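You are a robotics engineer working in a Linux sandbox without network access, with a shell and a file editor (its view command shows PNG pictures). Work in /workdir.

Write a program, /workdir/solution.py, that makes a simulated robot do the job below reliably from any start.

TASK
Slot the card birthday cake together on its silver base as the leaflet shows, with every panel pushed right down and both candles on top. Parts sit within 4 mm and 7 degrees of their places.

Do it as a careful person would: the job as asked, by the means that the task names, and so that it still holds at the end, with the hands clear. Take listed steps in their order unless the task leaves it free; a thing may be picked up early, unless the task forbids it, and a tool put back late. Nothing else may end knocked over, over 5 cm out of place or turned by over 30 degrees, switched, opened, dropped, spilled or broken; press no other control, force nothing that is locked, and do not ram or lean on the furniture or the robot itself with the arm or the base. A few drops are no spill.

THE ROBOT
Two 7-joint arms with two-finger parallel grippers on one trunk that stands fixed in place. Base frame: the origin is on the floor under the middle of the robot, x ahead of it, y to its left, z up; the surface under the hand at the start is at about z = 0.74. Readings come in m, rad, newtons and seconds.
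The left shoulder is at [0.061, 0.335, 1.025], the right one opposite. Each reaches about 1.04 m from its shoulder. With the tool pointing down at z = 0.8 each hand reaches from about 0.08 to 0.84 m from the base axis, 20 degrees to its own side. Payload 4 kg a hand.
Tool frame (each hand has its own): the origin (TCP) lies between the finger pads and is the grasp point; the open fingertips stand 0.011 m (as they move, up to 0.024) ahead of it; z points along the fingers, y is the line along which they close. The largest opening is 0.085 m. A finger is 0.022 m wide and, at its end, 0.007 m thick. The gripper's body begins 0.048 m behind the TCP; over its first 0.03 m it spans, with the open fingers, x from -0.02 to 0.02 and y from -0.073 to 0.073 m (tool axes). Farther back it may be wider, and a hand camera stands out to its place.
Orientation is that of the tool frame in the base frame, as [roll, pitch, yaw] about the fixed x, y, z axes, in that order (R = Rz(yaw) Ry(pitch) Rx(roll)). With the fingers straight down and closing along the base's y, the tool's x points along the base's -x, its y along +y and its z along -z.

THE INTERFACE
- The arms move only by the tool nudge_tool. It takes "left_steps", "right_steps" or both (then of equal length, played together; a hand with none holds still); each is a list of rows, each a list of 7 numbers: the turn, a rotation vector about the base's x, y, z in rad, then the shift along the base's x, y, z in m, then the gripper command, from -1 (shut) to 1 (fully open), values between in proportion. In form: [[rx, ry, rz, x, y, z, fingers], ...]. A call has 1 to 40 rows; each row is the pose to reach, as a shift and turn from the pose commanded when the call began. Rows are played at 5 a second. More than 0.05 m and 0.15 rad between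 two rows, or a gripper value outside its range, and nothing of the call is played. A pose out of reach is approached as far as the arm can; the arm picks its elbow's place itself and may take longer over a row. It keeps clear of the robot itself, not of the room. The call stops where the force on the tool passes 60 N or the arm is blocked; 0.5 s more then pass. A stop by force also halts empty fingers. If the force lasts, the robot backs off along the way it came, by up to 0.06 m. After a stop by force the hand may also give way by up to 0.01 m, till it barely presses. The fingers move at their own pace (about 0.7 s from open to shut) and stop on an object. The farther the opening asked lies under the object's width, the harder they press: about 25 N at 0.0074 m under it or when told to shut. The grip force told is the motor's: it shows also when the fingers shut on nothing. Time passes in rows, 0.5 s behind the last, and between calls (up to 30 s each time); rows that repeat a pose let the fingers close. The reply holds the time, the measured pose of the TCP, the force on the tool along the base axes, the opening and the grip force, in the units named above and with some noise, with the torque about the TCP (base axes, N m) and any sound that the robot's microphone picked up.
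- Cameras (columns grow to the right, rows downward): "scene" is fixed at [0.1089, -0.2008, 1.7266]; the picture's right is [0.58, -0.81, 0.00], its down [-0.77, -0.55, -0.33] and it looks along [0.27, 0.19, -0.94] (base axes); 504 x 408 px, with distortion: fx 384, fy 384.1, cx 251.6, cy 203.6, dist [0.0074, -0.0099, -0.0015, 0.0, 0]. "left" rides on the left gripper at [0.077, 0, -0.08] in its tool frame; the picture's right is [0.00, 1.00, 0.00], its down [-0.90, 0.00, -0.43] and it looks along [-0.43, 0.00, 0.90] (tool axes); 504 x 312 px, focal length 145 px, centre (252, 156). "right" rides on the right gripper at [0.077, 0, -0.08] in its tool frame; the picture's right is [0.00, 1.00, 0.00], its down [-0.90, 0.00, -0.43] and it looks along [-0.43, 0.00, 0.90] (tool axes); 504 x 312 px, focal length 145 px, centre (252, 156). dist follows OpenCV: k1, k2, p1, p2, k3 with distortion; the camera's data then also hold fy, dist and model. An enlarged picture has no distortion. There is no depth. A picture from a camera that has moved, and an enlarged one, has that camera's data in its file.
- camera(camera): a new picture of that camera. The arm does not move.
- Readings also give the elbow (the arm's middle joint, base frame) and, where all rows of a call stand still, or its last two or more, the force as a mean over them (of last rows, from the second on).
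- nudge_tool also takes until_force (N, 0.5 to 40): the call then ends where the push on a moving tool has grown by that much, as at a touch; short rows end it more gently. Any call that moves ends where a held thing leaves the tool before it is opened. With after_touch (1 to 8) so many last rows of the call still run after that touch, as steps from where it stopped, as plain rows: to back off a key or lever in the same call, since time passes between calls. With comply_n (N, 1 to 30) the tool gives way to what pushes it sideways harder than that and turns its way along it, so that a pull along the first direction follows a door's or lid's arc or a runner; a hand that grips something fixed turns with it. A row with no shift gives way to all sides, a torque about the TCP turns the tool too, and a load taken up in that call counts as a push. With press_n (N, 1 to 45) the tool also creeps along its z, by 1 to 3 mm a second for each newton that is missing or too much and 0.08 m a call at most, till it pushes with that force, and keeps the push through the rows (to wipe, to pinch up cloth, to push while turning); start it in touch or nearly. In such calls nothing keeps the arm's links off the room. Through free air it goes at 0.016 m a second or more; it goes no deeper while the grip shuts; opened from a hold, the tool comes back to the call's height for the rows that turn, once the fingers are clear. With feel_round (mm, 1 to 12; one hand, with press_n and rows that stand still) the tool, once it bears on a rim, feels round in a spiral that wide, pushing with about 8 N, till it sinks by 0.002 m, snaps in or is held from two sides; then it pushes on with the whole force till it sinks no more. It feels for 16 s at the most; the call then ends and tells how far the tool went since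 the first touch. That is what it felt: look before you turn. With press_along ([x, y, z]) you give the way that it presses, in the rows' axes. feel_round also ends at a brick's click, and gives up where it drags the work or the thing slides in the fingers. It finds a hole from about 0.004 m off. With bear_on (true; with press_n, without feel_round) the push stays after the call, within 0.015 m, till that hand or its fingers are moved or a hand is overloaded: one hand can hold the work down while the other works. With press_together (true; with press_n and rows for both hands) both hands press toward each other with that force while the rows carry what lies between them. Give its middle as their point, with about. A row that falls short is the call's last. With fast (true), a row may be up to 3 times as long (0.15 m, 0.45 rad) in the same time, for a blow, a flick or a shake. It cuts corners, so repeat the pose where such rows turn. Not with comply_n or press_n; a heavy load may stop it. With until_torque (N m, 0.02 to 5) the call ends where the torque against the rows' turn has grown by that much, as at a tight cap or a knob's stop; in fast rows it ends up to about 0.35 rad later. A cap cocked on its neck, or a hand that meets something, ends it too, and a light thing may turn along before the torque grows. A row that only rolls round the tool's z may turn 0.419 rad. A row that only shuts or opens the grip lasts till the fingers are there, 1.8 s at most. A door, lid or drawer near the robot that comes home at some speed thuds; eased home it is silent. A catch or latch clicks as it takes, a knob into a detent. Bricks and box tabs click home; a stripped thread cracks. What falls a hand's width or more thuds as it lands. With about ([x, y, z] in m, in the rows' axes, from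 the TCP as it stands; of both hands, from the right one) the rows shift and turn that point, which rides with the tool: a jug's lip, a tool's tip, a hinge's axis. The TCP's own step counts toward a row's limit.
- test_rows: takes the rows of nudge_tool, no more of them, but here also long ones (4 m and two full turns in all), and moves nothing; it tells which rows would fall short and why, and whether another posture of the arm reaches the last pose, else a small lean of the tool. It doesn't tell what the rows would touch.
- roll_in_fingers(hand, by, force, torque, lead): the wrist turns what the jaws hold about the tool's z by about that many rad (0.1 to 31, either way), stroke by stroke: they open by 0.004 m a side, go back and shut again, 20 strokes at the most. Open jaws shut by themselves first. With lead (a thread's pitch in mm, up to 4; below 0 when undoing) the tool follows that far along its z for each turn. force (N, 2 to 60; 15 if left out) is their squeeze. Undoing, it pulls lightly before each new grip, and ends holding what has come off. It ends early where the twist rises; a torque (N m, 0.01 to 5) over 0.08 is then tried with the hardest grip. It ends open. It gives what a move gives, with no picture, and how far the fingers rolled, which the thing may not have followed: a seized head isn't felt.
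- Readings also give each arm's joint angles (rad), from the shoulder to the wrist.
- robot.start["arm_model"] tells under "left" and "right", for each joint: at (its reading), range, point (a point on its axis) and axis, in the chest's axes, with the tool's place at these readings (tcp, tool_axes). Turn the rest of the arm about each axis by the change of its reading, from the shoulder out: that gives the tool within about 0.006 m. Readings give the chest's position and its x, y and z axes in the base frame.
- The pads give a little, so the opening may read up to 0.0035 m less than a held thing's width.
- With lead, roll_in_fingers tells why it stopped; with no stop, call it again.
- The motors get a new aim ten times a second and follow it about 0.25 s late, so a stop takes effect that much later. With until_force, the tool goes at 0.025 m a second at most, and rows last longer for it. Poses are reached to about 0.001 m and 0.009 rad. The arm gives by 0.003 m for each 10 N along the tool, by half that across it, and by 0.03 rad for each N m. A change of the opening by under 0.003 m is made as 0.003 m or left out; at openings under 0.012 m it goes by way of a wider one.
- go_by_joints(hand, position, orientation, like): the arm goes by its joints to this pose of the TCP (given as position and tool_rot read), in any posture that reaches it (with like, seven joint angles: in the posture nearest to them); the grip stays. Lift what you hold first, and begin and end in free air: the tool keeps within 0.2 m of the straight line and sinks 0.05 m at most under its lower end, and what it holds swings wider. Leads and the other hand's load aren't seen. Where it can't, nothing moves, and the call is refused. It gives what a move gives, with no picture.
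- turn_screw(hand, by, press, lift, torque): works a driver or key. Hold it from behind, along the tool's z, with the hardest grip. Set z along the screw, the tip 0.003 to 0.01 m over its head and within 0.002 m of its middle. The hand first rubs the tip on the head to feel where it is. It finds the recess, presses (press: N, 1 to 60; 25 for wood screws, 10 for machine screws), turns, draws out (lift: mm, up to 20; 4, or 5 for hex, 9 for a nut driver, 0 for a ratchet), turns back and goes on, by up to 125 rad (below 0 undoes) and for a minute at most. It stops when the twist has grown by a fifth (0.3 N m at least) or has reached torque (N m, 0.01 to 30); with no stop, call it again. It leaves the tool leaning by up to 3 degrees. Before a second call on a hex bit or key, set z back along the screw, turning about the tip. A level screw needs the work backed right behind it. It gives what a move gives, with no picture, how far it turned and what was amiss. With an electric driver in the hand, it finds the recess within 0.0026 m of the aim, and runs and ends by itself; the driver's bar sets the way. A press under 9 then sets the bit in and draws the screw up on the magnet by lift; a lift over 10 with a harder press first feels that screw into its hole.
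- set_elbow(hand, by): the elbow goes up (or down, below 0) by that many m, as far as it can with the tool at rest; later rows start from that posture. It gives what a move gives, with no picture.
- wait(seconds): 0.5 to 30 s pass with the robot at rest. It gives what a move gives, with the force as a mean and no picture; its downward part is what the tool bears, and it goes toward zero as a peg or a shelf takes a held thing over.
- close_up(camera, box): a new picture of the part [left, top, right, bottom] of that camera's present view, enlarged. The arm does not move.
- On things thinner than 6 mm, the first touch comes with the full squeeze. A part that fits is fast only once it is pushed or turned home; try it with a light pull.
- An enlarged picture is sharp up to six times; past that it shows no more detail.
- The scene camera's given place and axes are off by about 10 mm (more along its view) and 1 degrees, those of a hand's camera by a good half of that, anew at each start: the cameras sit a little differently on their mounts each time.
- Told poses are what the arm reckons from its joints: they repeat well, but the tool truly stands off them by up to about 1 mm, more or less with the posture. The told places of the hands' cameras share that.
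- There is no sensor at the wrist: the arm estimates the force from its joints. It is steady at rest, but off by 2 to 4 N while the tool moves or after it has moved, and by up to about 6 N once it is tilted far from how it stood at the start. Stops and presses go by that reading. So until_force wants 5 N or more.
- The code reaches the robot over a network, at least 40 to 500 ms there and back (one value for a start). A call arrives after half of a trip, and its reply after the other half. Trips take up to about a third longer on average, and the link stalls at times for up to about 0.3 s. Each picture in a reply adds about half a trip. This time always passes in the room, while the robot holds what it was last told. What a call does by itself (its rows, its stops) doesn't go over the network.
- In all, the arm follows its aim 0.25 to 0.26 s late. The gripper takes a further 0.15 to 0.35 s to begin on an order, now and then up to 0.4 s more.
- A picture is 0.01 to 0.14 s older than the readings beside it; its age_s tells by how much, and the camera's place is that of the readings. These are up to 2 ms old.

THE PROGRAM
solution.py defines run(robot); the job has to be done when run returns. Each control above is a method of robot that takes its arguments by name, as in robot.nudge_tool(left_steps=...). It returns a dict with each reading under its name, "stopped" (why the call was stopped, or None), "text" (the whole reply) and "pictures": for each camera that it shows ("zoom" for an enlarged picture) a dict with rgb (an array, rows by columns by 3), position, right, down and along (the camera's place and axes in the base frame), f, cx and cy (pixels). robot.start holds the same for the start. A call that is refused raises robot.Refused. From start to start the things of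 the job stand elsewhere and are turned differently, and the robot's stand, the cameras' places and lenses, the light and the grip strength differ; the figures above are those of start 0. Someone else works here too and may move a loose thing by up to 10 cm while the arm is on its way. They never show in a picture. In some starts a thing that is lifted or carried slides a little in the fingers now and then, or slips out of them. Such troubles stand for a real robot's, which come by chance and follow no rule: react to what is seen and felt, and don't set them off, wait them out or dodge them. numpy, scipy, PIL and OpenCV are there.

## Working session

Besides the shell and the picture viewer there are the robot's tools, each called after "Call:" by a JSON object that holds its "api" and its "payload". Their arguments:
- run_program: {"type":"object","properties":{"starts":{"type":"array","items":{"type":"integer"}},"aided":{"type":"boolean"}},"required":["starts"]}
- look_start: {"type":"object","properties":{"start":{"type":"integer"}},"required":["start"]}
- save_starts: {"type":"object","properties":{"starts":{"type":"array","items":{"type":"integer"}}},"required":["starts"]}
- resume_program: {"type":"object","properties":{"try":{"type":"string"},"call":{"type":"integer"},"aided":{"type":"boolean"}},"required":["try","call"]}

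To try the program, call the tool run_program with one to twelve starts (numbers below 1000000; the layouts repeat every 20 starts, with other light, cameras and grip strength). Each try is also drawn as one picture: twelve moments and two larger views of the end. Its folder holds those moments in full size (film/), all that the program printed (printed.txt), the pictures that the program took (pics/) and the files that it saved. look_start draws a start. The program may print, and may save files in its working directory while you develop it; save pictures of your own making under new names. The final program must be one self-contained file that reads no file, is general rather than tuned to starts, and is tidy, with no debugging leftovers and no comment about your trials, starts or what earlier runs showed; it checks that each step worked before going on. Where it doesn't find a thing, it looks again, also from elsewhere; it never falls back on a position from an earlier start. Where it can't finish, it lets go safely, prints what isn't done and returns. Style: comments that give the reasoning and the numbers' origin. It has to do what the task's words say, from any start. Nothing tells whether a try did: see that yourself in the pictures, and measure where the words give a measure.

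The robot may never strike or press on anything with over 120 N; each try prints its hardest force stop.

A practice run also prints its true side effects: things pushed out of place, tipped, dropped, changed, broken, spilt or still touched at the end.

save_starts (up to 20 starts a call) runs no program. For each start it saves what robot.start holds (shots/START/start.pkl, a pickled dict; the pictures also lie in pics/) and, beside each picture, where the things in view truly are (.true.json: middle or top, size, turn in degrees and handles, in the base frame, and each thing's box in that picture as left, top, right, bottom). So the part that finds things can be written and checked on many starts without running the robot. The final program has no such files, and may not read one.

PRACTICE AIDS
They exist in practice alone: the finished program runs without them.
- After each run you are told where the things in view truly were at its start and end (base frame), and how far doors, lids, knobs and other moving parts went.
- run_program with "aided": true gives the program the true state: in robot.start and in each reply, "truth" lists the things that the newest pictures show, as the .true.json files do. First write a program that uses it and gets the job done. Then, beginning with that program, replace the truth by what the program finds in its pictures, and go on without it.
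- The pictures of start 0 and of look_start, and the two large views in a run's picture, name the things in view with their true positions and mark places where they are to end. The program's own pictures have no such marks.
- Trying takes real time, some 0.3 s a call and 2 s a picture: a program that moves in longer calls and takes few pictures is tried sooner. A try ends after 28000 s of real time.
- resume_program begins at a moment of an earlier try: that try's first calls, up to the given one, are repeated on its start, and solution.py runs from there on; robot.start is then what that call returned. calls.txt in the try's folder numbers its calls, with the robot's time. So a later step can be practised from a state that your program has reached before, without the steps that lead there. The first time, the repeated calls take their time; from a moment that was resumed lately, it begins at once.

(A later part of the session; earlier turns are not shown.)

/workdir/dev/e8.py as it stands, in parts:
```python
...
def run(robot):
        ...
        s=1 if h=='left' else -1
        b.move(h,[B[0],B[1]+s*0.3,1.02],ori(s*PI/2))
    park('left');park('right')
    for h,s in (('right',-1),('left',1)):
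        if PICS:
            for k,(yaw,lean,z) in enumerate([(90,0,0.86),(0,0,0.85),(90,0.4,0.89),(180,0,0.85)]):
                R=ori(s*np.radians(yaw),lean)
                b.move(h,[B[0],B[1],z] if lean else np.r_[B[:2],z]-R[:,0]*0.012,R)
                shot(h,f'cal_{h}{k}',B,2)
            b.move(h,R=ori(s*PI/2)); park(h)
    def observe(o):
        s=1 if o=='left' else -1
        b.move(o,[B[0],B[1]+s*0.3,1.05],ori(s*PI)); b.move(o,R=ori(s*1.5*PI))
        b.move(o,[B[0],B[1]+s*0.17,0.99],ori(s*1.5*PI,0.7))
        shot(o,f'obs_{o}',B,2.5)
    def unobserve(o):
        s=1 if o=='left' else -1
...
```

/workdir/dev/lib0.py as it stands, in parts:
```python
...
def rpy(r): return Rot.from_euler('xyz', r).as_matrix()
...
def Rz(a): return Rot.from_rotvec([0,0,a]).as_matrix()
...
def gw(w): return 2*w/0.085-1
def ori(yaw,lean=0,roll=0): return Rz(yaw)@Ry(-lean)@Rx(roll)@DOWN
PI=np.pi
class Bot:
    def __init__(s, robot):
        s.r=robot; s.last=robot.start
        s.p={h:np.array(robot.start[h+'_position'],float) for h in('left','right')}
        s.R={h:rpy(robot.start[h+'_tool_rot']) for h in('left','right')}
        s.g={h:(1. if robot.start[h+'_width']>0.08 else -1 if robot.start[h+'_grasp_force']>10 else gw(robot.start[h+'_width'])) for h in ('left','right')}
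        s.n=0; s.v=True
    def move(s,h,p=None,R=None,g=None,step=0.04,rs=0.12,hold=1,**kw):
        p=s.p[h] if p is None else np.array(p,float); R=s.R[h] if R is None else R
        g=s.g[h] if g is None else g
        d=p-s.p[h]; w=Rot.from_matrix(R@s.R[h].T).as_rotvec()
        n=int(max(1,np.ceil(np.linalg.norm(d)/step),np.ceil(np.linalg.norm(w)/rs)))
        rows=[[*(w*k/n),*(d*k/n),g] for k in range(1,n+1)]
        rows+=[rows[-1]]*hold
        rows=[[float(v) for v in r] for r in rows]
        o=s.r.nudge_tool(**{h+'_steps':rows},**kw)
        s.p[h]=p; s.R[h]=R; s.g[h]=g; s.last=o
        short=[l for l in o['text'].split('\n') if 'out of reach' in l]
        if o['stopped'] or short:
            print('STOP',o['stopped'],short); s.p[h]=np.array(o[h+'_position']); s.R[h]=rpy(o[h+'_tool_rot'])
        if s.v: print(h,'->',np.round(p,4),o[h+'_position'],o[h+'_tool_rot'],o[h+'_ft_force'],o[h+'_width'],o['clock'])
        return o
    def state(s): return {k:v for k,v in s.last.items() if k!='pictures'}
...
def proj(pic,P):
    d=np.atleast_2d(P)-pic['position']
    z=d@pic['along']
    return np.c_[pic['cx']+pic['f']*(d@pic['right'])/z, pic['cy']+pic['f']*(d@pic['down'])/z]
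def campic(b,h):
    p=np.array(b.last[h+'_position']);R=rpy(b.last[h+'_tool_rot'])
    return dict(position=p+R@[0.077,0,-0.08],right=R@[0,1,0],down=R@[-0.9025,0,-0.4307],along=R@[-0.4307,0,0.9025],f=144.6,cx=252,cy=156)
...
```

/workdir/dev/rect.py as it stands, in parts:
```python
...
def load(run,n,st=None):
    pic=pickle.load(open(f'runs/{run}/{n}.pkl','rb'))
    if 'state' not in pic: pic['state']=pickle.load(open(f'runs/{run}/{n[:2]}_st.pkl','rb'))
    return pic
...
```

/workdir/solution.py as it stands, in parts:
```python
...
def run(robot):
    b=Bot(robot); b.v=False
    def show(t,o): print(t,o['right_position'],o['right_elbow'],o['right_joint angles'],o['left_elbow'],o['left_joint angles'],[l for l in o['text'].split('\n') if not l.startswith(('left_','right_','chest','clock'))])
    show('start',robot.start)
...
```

Call:
{"api": "resume_program", "payload": {"try": "runs/010_start5", "call": 67, "aided": true}}

```text
start 5: the program ran to its end; ended at 181 s after 10 calls; force stops 0; side effects: none; picture: runs/011_start5/film.png
truly, at the start (base frame, m): low pink card panel middle [0.278, 0.255, 0.771], turned -90.0 degrees; medium pink card panel middle [0.447, 0.255, 0.785], turned -90.0 degrees; tall pink card panel middle [0.503, 0.255, 0.798], turned -90.0 degrees; medium pink card panel middle [0.391, 0.255, 0.785], turned -90.0 degrees; low pink card panel middle [0.334, 0.255, 0.771], turned -90.0 degrees; low cream card panel middle [0.334, -0.325, 0.767], turned -90.0 degrees; medium cream card panel middle [0.39, -0.325, 0.781], turned -90.0 degrees; tall cream card panel middle [0.502, -0.325, 0.794], turned -90.0 degrees; medium cream card panel middle [0.446, -0.325, 0.781], turned -90.0 degrees; low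 cream card panel middle [0.278, -0.325, 0.767], turned -90.0 degrees; card candle middle [0.275, 0.005, 0.777], turned -90.0 degrees; card candle middle [0.275, -0.075, 0.777], turned -90.0 degrees; birthday cake leaflet middle [0.688, 0.094, 0.873], turned -94.0 degrees; slotted silver base middle [0.415, -0.035, 0.756], turned -90.0 degrees; blue project board middle [0.39, -0.035, 0.751], turned -90.0 degrees
truly, at the end (base frame, m): low pink card panel middle [0.357, -0.035, 0.774], turned -90.0 degrees; medium pink card panel middle [0.445, -0.035, 0.788], turned -90.0 degrees; tall pink card panel middle [0.415, -0.035, 0.801], turned -90.0 degrees; medium pink card panel middle [0.385, -0.035, 0.788], turned -90.0 degrees; low pink card panel middle [0.473, -0.035, 0.774], turned -90.0 degrees; low cream card panel middle [0.414, 0.023, 0.779], turned 0.0 degrees; medium cream card panel middle [0.415, -0.065, 0.793], turned 0.0 degrees; tall cream card panel middle [0.415, -0.035, 0.806], turned 0.0 degrees; medium cream card panel middle [0.415, -0.005, 0.793], turned 0.0 degrees; low cream card panel middle [0.278, -0.325, 0.767], turned -90.0 degrees; card candle middle [0.275, 0.005, 0.777], turned -90.0 degrees; card candle middle [0.275, -0.075, 0.777], turned -90.0 degrees; blue project board middle [0.39, -0.035, 0.751], turned -90.0 degrees; slotted silver base middle [0.415, -0.035, 0.756], turned -90.0 degrees; birthday cake leaflet middle [0.688, 0.094, 0.873], turned -94.0 degrees
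9, -0.325, 0.8443] [0.1452, -0.3699, 1.4351] [-0.372, 0.232, -0.457, 2.485, 0.236, 0.461, 1.283] [0.114, 0.351, 1.442] [-0.274, 0.143, -0.365, 1.702, 0.054, 1.306, 1.47] ['right hand out of reach, approached as far as the arm can: row 1']
STOP stopped in row 3 (right hand): the arm was blocked; the commanded pose is now the measured one []
down [0.2818, -0.3381, 0.8189] [0.2311, -0.574, 1.322] [-0.923, 0.801, -1.403, 2.508, 1.169, 0.908, 0.201] [0.114, 0.351, 1.442] [-0.274, 0.143, -0.365, 1.702, 0.054, 1.306, 1.47] ["right joints allow a turn about the tool's z of: [4.712, -3.316]", 'the right upper arm leant on something, up to 67 N', 'hardest press of base, trunk or arm so far: 66 N', 'stops so far: 1', 'stopped in row 3 (right hand): the arm was blocked; the commanded pose is now the measured one']
up [0.278, -0.3403, 0.93] [0.126, -0.5859, 1.3521] [-1.265, 0.693, -1.892, 2.314, 0.737, 1.204, 0.545] [0.114, 0.351, 1.442] [-0.274, 0.143, -0.365, 1.702, 0.054, 1.306, 1.47] ["right joints allow a turn about the tool's z of: [4.538, -3.316]", 'the right upper arm leant on something, up to 24 N', 'hardest press of base, trunk or arm so far: 66 N', 'stops so far: 1']
base [0.4298, -0.09, 0.9295] [0.412, -0.403, 1.245] [-0.171, 1.037, -1.592, 1.676, 1.037, 1.539, 1.639] [0.114, 0.351, 1.442] [-0.274, 0.143, -0.365, 1.702, 0.054, 1.306, 1.47] ["right joints allow a turn about the tool's z of: [6.283, -1.571]", 'the right upper arm leant on something, up to 19 N', 'hardest press of base, trunk or arm so far: 66 N', 'stops so far: 1']
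STOP stopped in row 15 (right hand): the arm was blocked; the commanded pose is now the measured one []
back [0.2857, -0.3256, 0.9306] [0.1461, -0.5861, 1.348] [-1.199, 0.71, -1.868, 2.288, 0.733, 1.208, 0.597] [0.114, 0.351, 1.442] [-0.274, 0.143, -0.365, 1.702, 0.054, 1.306, 1.47] ["right joints allow a turn about the tool's z of: [6.283, -3.316]", 'the right upper arm leant on something, up to 16 N', 'hardest press of base, trunk or arm so far: 66 N', 'stops so far: 2', 'stopped in row 15 (right hand): the arm was blocked; the commanded pose is now the measured one']
down [0.2783, -0.34, 0.8304] [0.211, -0.5849, 1.3241] [-1.0, 0.796, -1.47, 2.491, 1.093, 0.93, 0.37] [0.114, 0.351, 1.442] [-0.274, 0.143, -0.365, 1.702, 0.054, 1.306, 1.47] ["right joints allow a turn about the tool's z of: [5.061, -3.316]", 'the right upper arm leant on something, up to 14 N', 'hardest press of base, trunk or arm so far: 66 N', 'stops so far: 2']
```

```bash
cd /workdir; cut -c1-330 runs/011_start5/printed.txt | head -8; ls runs/011_start5; python -c "
import cv2,numpy as np
d='runs/011_start5/'
ims=[cv2.imread(d+n+'.png') for n in ('s0','s1')]
sc=[cv2.imread(f'shots/{k}/pics/000_scene.png') for k in (5,0,1,2)] 
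cv2.imwrite('view/a.png',np.vstack([np.hstack(ims+sc[:1]),np.hstack(sc[1:])]))
"; python - <<'EOF'
import pickle
for k in range(20):
    s=pickle.load(open(f'/workdir/shots/{k}/start.pkl','rb')); print(k,s['pictures']['scene']['position'])
EOF
```

```text
start [0.2775, -0.3255, 0.8442] [0.1489, -0.4019, 1.43] [-0.614, 0.286, -0.75, 2.477, 0.419, 0.496, 1.079] [0.114, 0.351, 1.442] [-0.274, 0.143, -0.365, 1.703, 0.054, 1.306, 1.47] ["right joints allow a turn about the tool's z of: [6.283, -3.491]"]
elbow [0.2779, -0.325, 0.8443] [0.1452, -0.3699, 1.4351] [-0.372, 0.232, -0.457, 2.485, 0.236, 0.461, 1.283] [0.114, 0.351, 1.442] [-0.274, 0.143, -0.365, 1.702, 0.054, 1.306, 1.47] ['right hand out of reach, approached as far as the arm can: row 1']
elbow [0.2778, -0.325, 0.8442] [0.1452, -0.3699, 1.4351] [-0.372, 0.232, -0.457, 2.485, 0.236, 0.461, 1.283] [0.114, 0.351, 1.442] [-0.274, 0.143, -0.365, 1.702, 0.054, 1.306, 1.47] ['right hand out of reach, approached as far as the arm can: row 1']
elbow [0.2779, -0.325, 0.8443] [0.1452, -0.3699, 1.4351] [-0.372, 0.232, -0.457, 2.485, 0.236, 0.461, 1.283] [0.114, 0.351, 1.442] [-0.274, 0.143, -0.365, 1.702, 0.054, 1.306, 1.47] ['right hand out of reach, approached as far as the arm can: row 1']
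STOP stopped in row 3 (right hand): the arm was blocked; the commanded pose is now the measured one []
down [0.2818, -0.3381, 0.8189] [0.2311, -0.574, 1.322] [-0.923, 0.801, -1.403, 2.508, 1.169, 0.908, 0.201] [0.114, 0.351, 1.442] [-0.274, 0.143, -0.365, 1.702, 0.054, 1.306, 1.47] ["right joints allow a turn about the tool's z of: [4.712, -3.316]", 'the right upper arm leant on something, up to 67 N', 'hardest press of base, tru
up [0.278, -0.3403, 0.93] [0.126, -0.5859, 1.3521] [-1.265, 0.693, -1.892, 2.314, 0.737, 1.204, 0.545] [0.114, 0.351, 1.442] [-0.274, 0.143, -0.365, 1.702, 0.054, 1.306, 1.47] ["right joints allow a turn about the tool's z of: [4.538, -3.316]", 'the right upper arm leant on something, up to 24 N', 'hardest press of base, trunk o
base [0.4298, -0.09, 0.9295] [0.412, -0.403, 1.245] [-0.171, 1.037, -1.592, 1.676, 1.037, 1.539, 1.639] [0.114, 0.351, 1.442] [-0.274, 0.143, -0.365, 1.702, 0.054, 1.306, 1.47] ["right joints allow a turn about the tool's z of: [6.283, -1.571]", 'the right upper arm leant on something, up to 19 N', 'hardest press of base, trunk 
calls.txt
film
film.png
pics
printed.txt
s0.pkl
s0.png
s1.pkl
s1.png
solution.py
0 [ 0.1089 -0.2008  1.7266]
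1 [ 0.1243 -0.1891  1.7324]
2 [0.1911 0.0527 1.7902]
3 [0.1236 0.0751 1.7764]
4 [0.0547 0.1789 1.7522]
5 [ 0.0239 -0.1327  1.7466]
6 [0.0266 0.0311 1.7274]
7 [0.2993 0.0136 1.789 ]
8 [ 0.2199 -0.0643  1.767 ]
9 [ 0.2018 -0.1728  1.7695]
10 [ 0.403  -0.3704  1.766 ]
11 [ 0.2008 -0.0042  1.8178]
12 [0.2911 0.0037 1.7889]
13 [0.0946 0.1283 1.727 ]
14 [0.0044 0.0681 1.7484]
15 [ 0.1691 -0.1824  1.7519]
16 [ 0.0032 -0.0855  2.0965]
17 [0.1022 0.9179 2.2638]
18 [0.3468 0.2901 1.7761]
19 [0.1793 0.0403 1.7746]
```

View /workdir/view/a.png

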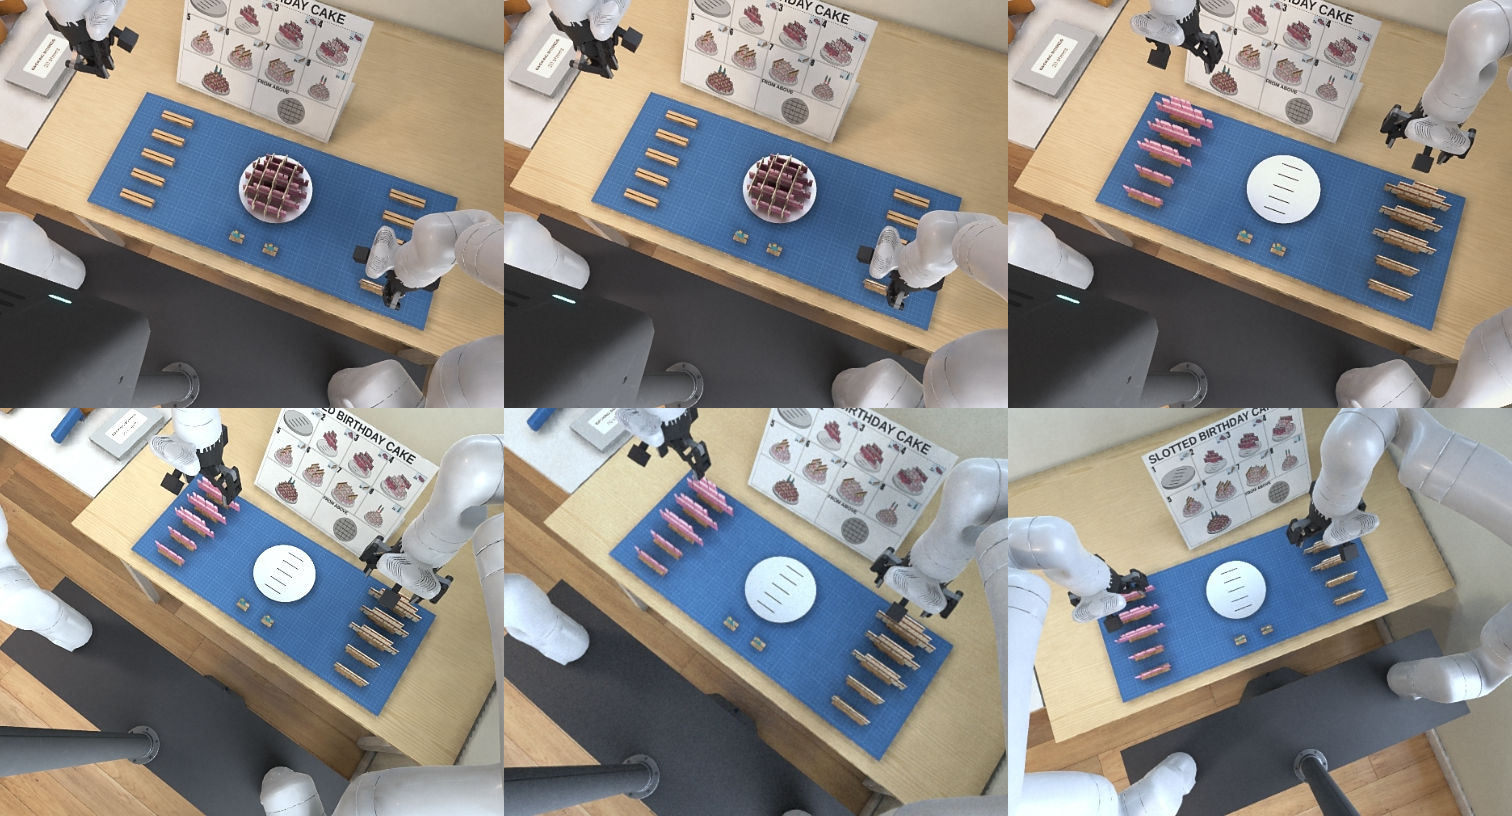

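```bash
cd /workdir; python - <<'EOF'
import pickle,json,glob,numpy as np
for k in range(20):
    s=pickle.load(open(f'shots/{k}/start.pkl','rb'))
    T=[]
    for f in glob.glob(f'shots/{k}/pics/*.true.json'):
        j=json.load(open(f)); T+= j if isinstance(j,list) else j.get('things',[])
    B=[t for t in T if t['name'].startswith('slotted')][0]['centre']
    L=[(t['centre'],t['yaw']) for t in T if 'leaflet' in t['name']][:1]
    print(k,B,'Relbow-By %.3f'%(s['right_elbow'][1]-B[1]),'Lelbow-By %.3f'%(s['left_elbow'][1]-B[1]),s['left_joint angles'],L)
print({t['name'] for t in T})
EOF
```

```text
0 [0.515, -0.035, 0.756] Relbow-By -0.423 Lelbow-By 0.344 [0.211, 0.314, -0.393, 1.361, 0.119, 1.489, 2.545] []
1 [0.465, 0.015, 0.756] Relbow-By -0.405 Lelbow-By 0.448 [-0.641, 0.534, -1.206, 1.602, 0.508, 1.358, 2.51] [([0.76, 0.061, 0.873], -88.0)]
2 [0.465, 0.015, 0.756] Relbow-By -0.374 Lelbow-By 0.344 [-0.168, 0.342, -0.447, 1.613, 0.155, 1.222, 2.833] [([0.751, -0.096, 0.873], -83.0)]
3 [0.465, 0.015, 0.756] Relbow-By -0.353 Lelbow-By 0.357 [-0.195, 0.457, -0.726, 1.396, 0.302, 1.4, 2.611] [([0.747, -0.069, 0.873], -98.0)]
4 [0.415, 0.065, 0.756] Relbow-By -0.376 Lelbow-By 0.392 [-0.571, 0.564, -1.176, 1.593, 0.531, 1.344, 2.468] [([0.684, 0.133, 0.873], -90.0)]
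5 [0.415, -0.035, 0.756] Relbow-By -0.434 Lelbow-By 0.411 [-0.201, 0.494, -0.74, 1.478, 0.339, 1.3, 2.571] [([0.688, 0.094, 0.873], -94.0)]
6 [0.465, -0.035, 0.756] Relbow-By -0.428 Lelbow-By 0.349 [0.141, 0.405, -0.588, 1.403, 0.225, 1.401, 2.41] [([0.732, -0.032, 0.873], -87.0)]
7 [0.565, 0.015, 0.756] Relbow-By -0.447 Lelbow-By 0.401 [-0.497, 0.417, -1.004, 1.408, 0.349, 1.504, 2.651] [([0.851, -0.047, 0.873], -95.0)]
8 [0.565, 0.015, 0.756] Relbow-By -0.356 Lelbow-By 0.337 [-0.127, 0.309, -0.424, 1.426, 0.127, 1.433, 2.847] [([0.817, 0.012, 0.873], -90.0)]
9 [0.465, 0.015, 0.756] Relbow-By -0.440 Lelbow-By 0.353 [-0.192, 0.412, -0.6, 1.534, 0.239, 1.271, 2.7] [([0.744, 0.026, 0.873], -84.0)]
10 [0.565, -0.035, 0.756] Relbow-By -0.403 Lelbow-By 0.374 [-0.019, 0.305, -0.607, 1.538, 0.176, 1.354, 2.538] [([0.859, -0.118, 0.873], -78.0)]
11 [0.465, -0.085, 0.756] Relbow-By -0.131 Lelbow-By 0.394 [0.213, 0.314, -0.393, 1.346, 0.119, 1.506, 2.545] [([0.765, -0.023, 0.873], -76.0)]
12 [0.515, 0.115, 0.756] Relbow-By -0.391 Lelbow-By 0.141 [0.387, 0.527, 0.857, 1.388, -0.396, 1.403, -2.674] [([0.806, 0.153, 0.873], -85.0)]
13 [0.515, 0.065, 0.756] Relbow-By -0.405 Lelbow-By 0.337 [-0.351, 0.475, -0.827, 1.593, 0.365, 1.234, 2.599] [([0.806, 0.064, 0.873], -90.0)]
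14 [0.415, 0.015, 0.756] Relbow-By -0.363 Lelbow-By 0.465 [-0.531, 0.744, -1.271, 1.499, 0.712, 1.424, 2.374] [([0.705, 0.074, 0.873], -83.0)]
15 [0.515, 0.065, 0.756] Relbow-By -0.435 Lelbow-By 0.412 [-0.677, 0.564, -1.642, 1.546, 0.565, 1.63, 2.199] []
16 [0.465, -0.035, 0.756] Relbow-By -0.467 Lelbow-By 0.342 [0.134, 0.559, -0.499, 1.243, 0.262, 1.401, 2.529] [([0.724, 0.073, 0.873], -91.0)]
17 [0.565, 0.065, 0.756] Relbow-By -0.387 Lelbow-By 0.297 [-0.187, 0.346, -0.487, 1.578, 0.168, 1.26, 2.813] [([0.859, -0.023, 0.873], -95.0)]
18 [0.565, 0.065, 0.756] Relbow-By -0.421 Lelbow-By 0.334 [-0.365, 0.44, -0.796, 1.6, 0.328, 1.239, 2.651] [([0.863, 0.095, 0.873], -97.0)]
19 [0.465, 0.015, 0.756] Relbow-By -0.345 Lelbow-By 0.390 [-0.318, 0.55, -0.965, 1.452, 0.452, 1.374, 2.477] [([0.768, -0.01, 0.873], -92.0)]
{'medium pink card panel', 'low cream card panel', 'low pink card panel', 'blue project board', 'tall pink card panel', 'birthday cake leaflet', 'tall cream card panel', 'slotted silver base', 'medium cream card panel', 'card candle'}
```

```bash
cd /workdir; cat > dev/e11.py <<'EOF'
def path(b,h,pts,**kw):
    p=b.p[h];R=b.R[h];g=b.g[h];poses=[]
    for w in pts:
        q=np.array(w.get('p',p),float);Q=w.get('R',R);g=w.get('g',g)
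        d=q-p;r=Rot.from_matrix(Q@R.T).as_rotvec()
        n=int(max(1,np.ceil(np.linalg.norm(d)/w.get('step',0.048)),np.ceil(np.linalg.norm(r)/w.get('rs',0.145))))
        poses+=[(p+d*k/n,Rot.from_rotvec(r*k/n).as_matrix()@R,g) for k in range(1,n+1)]
        poses+=[poses[-1]]*w.get('hold',0);p=q;R=Q
    while poses:
        n=1
        while n<min(40,len(poses)) and np.linalg.norm(Rot.from_matrix(poses[n][1]@b.R[h].T).as_rotvec())<2.8: n+=1
        now,poses=poses[:n],poses[n:]
        rows=[[float(v) for v in (*Rot.from_matrix(Q@b.R[h].T).as_rotvec(),*(q-b.p[h]),g)] for q,Q,g in now]
        o=b.r.nudge_tool(**{h+'_steps':rows},**kw); b.last=o
        b.p[h],b.R[h],b.g[h]=now[-1]
        short=[l for l in o['text'].split('\n') if 'out of reach' in l]
        if o['stopped'] or short:
            print('STOP',o['stopped'],short); b.p[h]=np.array(o[h+'_position']); b.R[h]=rpy(o[h+'_tool_rot']); break
    ex=[l for l in o['text'].split('\n') if not l.startswith(('left_','right_','chest','clock','stops')) and 'joints allow' not in l]
    if ex: print('TEXT',o['clock'],ex)
    b.log.append((o['clock'],o['left_elbow'],o['right_elbow'],o['left_joint angles'],o['right_joint angles']))
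    return o
def run(robot):
    b=Bot(robot); b.v=False; b.log=[]
    try: run2(robot,b)
    finally:
        pickle.dump(b.log,open('elbows.pkl','wb'))
        print('elbow right min y',min(l[2][1] for l in b.log),'left max y',max(l[1][1] for l in b.log),'q4',max(l[3][3] for l in b.log),max(l[4][3] for l in b.log))
def run2(robot,b):
    known={}
    def T(): return b.last['truth']
    def find(n): return sorted([np.array(t['centre']) for t in T() if t['name'].startswith(n)],key=lambda c:(-c[0],c[1]))
    prev=[None]
    def changes(tag):
        cur=[(t['name'][:12],tuple(t['centre']),t['yaw'],t['tilt']) for t in T()]
        if prev[0] is not None:
            ch=[c for c in cur if not any(c[0]==q[0] and np.abs(np.array(c[1])-q[1]).max()<0.0015 and abs(c[2]-q[2])<1.5 and abs(c[3]-q[3])<1.5 for q in prev[0]) and c[0][:4] not in('birt','pack')]
            if ch: print('  ',tag,round(b.last['clock'],1),ch)
        prev[0]=cur
    changes('start')
    lastB=[None]
    def base():
        t=[t for t in T() if t['name'].startswith('slotted')]
        if t: lastB[0]=np.r_[t[0]['centre'][:2],0.762],np.radians(t[0]['yaw']+90)
        return lastB[0]
    def shot(h,n,P,half):
        c=campic(b,h); pts=np.array(P)+np.array([[i,j,k] for i in(-1,1) for j in(-1,1) for k in(-1,1)])*half
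        uv=proj(c,pts); lo=np.clip(uv.min(0),0,[504,312]); hi=np.clip(uv.max(0),0,[504,312])
        pic=b.shot(h,n,[float(v) for v in(*lo,*hi)]); pic['state']=b.state(); pickle.dump(pic,open(n+'.pkl','wb'))
    B0,_=base()
    S={'left':1,'right':-1}
    for h,s in S.items():
        p=np.array([B0[0],B0[1]+s*0.29,1.05]); az=np.arctan2(p[1]-s*0.33,p[0]-0.06)
        o=robot.go_by_joints(hand=h,position=p.tolist(),orientation=Rot.from_matrix(ori(s*PI/2)).as_euler('xyz').tolist(),like=[-s*az,0.3,0,1.6,0,1.3,1.57])
        print(h,o['clock'],o[h+'_position'],o[h+'_joint angles'],o['stopped']); b.last=o; b.p[h]=p; b.R[h]=ori(s*PI/2)
    def observe(h,turn=True):
        s=S[h]; B,_=base()
        legs=[dict(p=[B[0],B[1]+s*0.21,1.02]),dict(R=ori(s*PI),rs=0.4),dict(R=ori(s*1.5*PI),rs=0.4)] if turn else []
        path(b,h,legs+[dict(p=[B[0],B[1]+s*0.21,0.99],R=ori(s*1.5*PI,0.7),hold=1)])
    def unobserve(h):
        s=S[h]
        path(b,h,[dict(p=[B0[0],B0[1]+s*0.29,1.02],R=ori(s*1.5*PI)),dict(R=ori(s*PI),rs=0.4)]); path(b,h,[dict(R=ori(s*PI/2),rs=0.4)])
    for h,s in S.items():
        B,_=base()
        path(b,h,[dict(p=[B[0],B[1],0.95]),dict(p=[B[0],B[1],0.87],hold=1)]); shot(h,f'cal_{h}0',B,[.095,.095,0]); changes('cal')
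        for k in(1,2):
            path(b,h,[dict(R=ori(s*PI/2*(k+1)),rs=0.4,hold=1)]); shot(h,f'cal_{h}{k}',B,[.095,.095,0]); changes('cal')
        path(b,h,[dict(p=[B[0],B[1],0.95])]); observe(h,False); shot(h,f'cal_{h}3',B,[.095,.095,0])
        if h=='left': unobserve(h)
    count=[0]
    def part(h,nm,H,tab,off,depth,rel,yaw,catch,W):
        s=S[h]; other='left' if h=='right' else 'right'; count[0]+=1; name='%02d%s'%(count[0],''.join(w[0] for w in nm.split()))
        def pick():
            cs=[c for c in find(nm) if np.hypot(*(c-base()[0])[:2])>0.1]
            if not cs: b.shot('scene','refresh'); b.last=robot.wait(seconds=0.5); cs=[c for c in find(nm) if np.hypot(*(c-base()[0])[:2])>0.1]
            return cs[0]
        c=pick(); print(name,c)
        R=ori(s*PI/2); top=0.75+tab+H
        side=-1 if c[0]>B0[0] else 1
        look=np.array([c[0]+side*0.12,c[1]+s*0.02,top+0.05])
        if 'candle' in nm: look=np.array([c[0]-0.0,c[1]+s*0.01,0.93]); look[0]+=0.03
        path(b,h,[dict(p=[*b.p[h][:2],max(0.93,b.p[h][2])]),dict(p=[*look[:2],0.93],R=R,g=gw(0.022)),dict(p=look,hold=1)]); changes('pre')
        shot(h,name+'_pre',c,[0.025,W/2+0.02,(H+tab)/2+0.01])
        c=pick()
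        lean=0; up=H+0.024-depth
        tip=np.r_[c[:2],top-depth]; u=-R[:,0]
        def reach(off,lean):
            w=tip+u*off-ori(s*PI/2,lean)[:,2]*0.3335-[0.06,s*0.33,1.025]; return np.linalg.norm(w)
        if 'low' in nm and reach(off,0)<0.262:
            d=1 if s*c[1]>0.31 else -1; off=d*0.040
            while reach(off,lean)<0.262: lean-=d*0.01
            print('   lean',lean,off)
        R=ori(s*PI/2,lean); g=tip+u*off-R[:,2]*0.024
        o=path(b,h,[dict(p=[*g[:2],max(top+0.05,look[2])],R=R),dict(p=g+[0,0,0.03]),dict(p=g,step=0.015,hold=1),dict(g=-1)]); changes('grip %s'%o[h+'_width'])
        seat0=np.r_[c[:2],0.75+tab]; inhand=Rz(-s*PI/2)@(g-seat0)
        def pose(seat,yaw): return dict(p=seat+Rz(yaw)@inhand,R=ori(yaw,lean))
        def err(tag,seat):
            o=b.last; ts=[t for t in T() if t['name'].startswith(nm)]
            want=seat+[0,0,(H-tab)/2]+np.array(o[h+'_position'])-b.p[h]
            if not ts: print('   unseen',tag); return np.zeros(3),0
            t=min(ts,key=lambda t:np.linalg.norm(t['centre']-want)); e=t['centre']-want
            if np.abs(e).max()>0.0025 or t['tilt']>1: print('   SLID',tag,o['clock'],np.round(e*1e3,1),t['yaw'],t['tilt'],o[h+'_width'])
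            return e,t['tilt']
        B,a=base(); seat=B+Rz(a)@rel
        hi=0.865+tab
        o=path(b,h,[dict(p=g+[0,0,0.02],step=0.02),pose(np.r_[c[:2],hi],s*PI/2)]); err('lift',np.r_[c[:2],hi])
        if o[h+'_width']<0.001: return lost(h)
        o=path(b,h,[dict(pose(np.r_[seat[:2],hi],0),hold=1)]); 
        if o[h+'_width']<0.001: return lost(h)
        shot(other,name+'_obs',np.r_[seat[:2],hi+(H-tab)/2],[W/2+0.015,0,(H+tab)/2+0.015])
        e,tilt=err('insp',np.r_[seat[:2],hi])
        if np.abs(e).max()>0.0015: inhand=inhand-e*[1,0,1]
        o=path(b,h,([pose(np.r_[seat[:2],hi],yaw+a)] if yaw else [])+[dict(pose(seat+[0,0,catch+0.006],yaw+a),step=0.03,hold=1)])
        if o[h+'_width']<0.001: return lost(h)
        shot(h,name+'_hov',B,[.095,.095,0])
        e,tilt=err('hover',seat+[0,0,catch+0.006])
        B,a=base(); seat=B+Rz(a)@rel
        if np.abs(e).max()>0.0025: inhand=inhand-Rz(-yaw)@e*[1,0,1]
        w=pose(seat,yaw+a); p=w['p']; R=w['R']
        for k,d in enumerate([0,-.7,.7,-1.4,1.4,0,-.35,.35]):
            q=p+R[:,1]*d*1e-3
            o=path(b,h,[dict(p=q+[0,0,catch+0.003],R=R,hold=1),dict(p=q+[0,0,catch-0.004],step=0.004,hold=1)])
            if o[h+'_position'][2]<q[2]+catch-0.003: break
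        else: print('NOT IN'); b.shot('scene','notin'); return False
        if k: print('   tries',k+1)
        o=path(b,h,[dict(p=q+[0,0,0.002],step=0.012),dict(p=q-[0,0,0.004],step=0.003,hold=1)]); print('   seat',round((o[h+'_position'][2]-q[2])*1e3,1),o[h+'_ft_force'])
        o=path(b,h,[dict(p=q),dict(g=gw(0.014)),dict(p=q+[0,0,0.04],step=0.02)]); changes('done')
        return True
    def lost(h):
        print('LOST'); b.last=b.r.wait(seconds=1.0); b.shot('scene','lost%d'%b.last['clock']); b.shot(h,'losth%d'%b.last['clock']); return False
    for nm,H,dx,W in zip(['tall','medium','medium','low','low'],[.088,.062,.062,.034,.034],[0,.03,-.03,.058,-.058],[.148,.135,.135,.092,.092]):
        if not part('left',nm+' pink',H,0.009,0,0.012,[dx,0,0],PI/2,0.009,W): return
    path(b,'left',[dict(p=[*b.p['left'][:2],0.95]),dict(p=[B0[0],B0[1]+0.21,1.02],R=ori(PI/2))])
    unobserve('right'); observe('left')
    for nm,H,dy,W in zip(['tall','medium','medium','low','low'],[.088,.062,.062,.034,.034],[0,.03,-.03,.058,-.058],[.148,.135,.135,.092,.092]):
        if not part('right',nm+' cream',H,0,0.015,0.011,[0,dy,0],0,H,W): return
    for dy in [.015,-.015]:
        if not part('right','card candle',0.054,0,0,0.026,[0,dy,0.073],0,0.007,0.016): return
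    path(b,'right',[dict(p=[*b.p['right'][:2],0.95]),dict(p=[B0[0],B0[1]-0.15,1.0])])
    shot('left','final',base()[0]+[0,0,0.06],[.09,.05,.075])
EOF
cat dev/lib0.py dev/e11.py > solution.py
```

```text
(no output)
```

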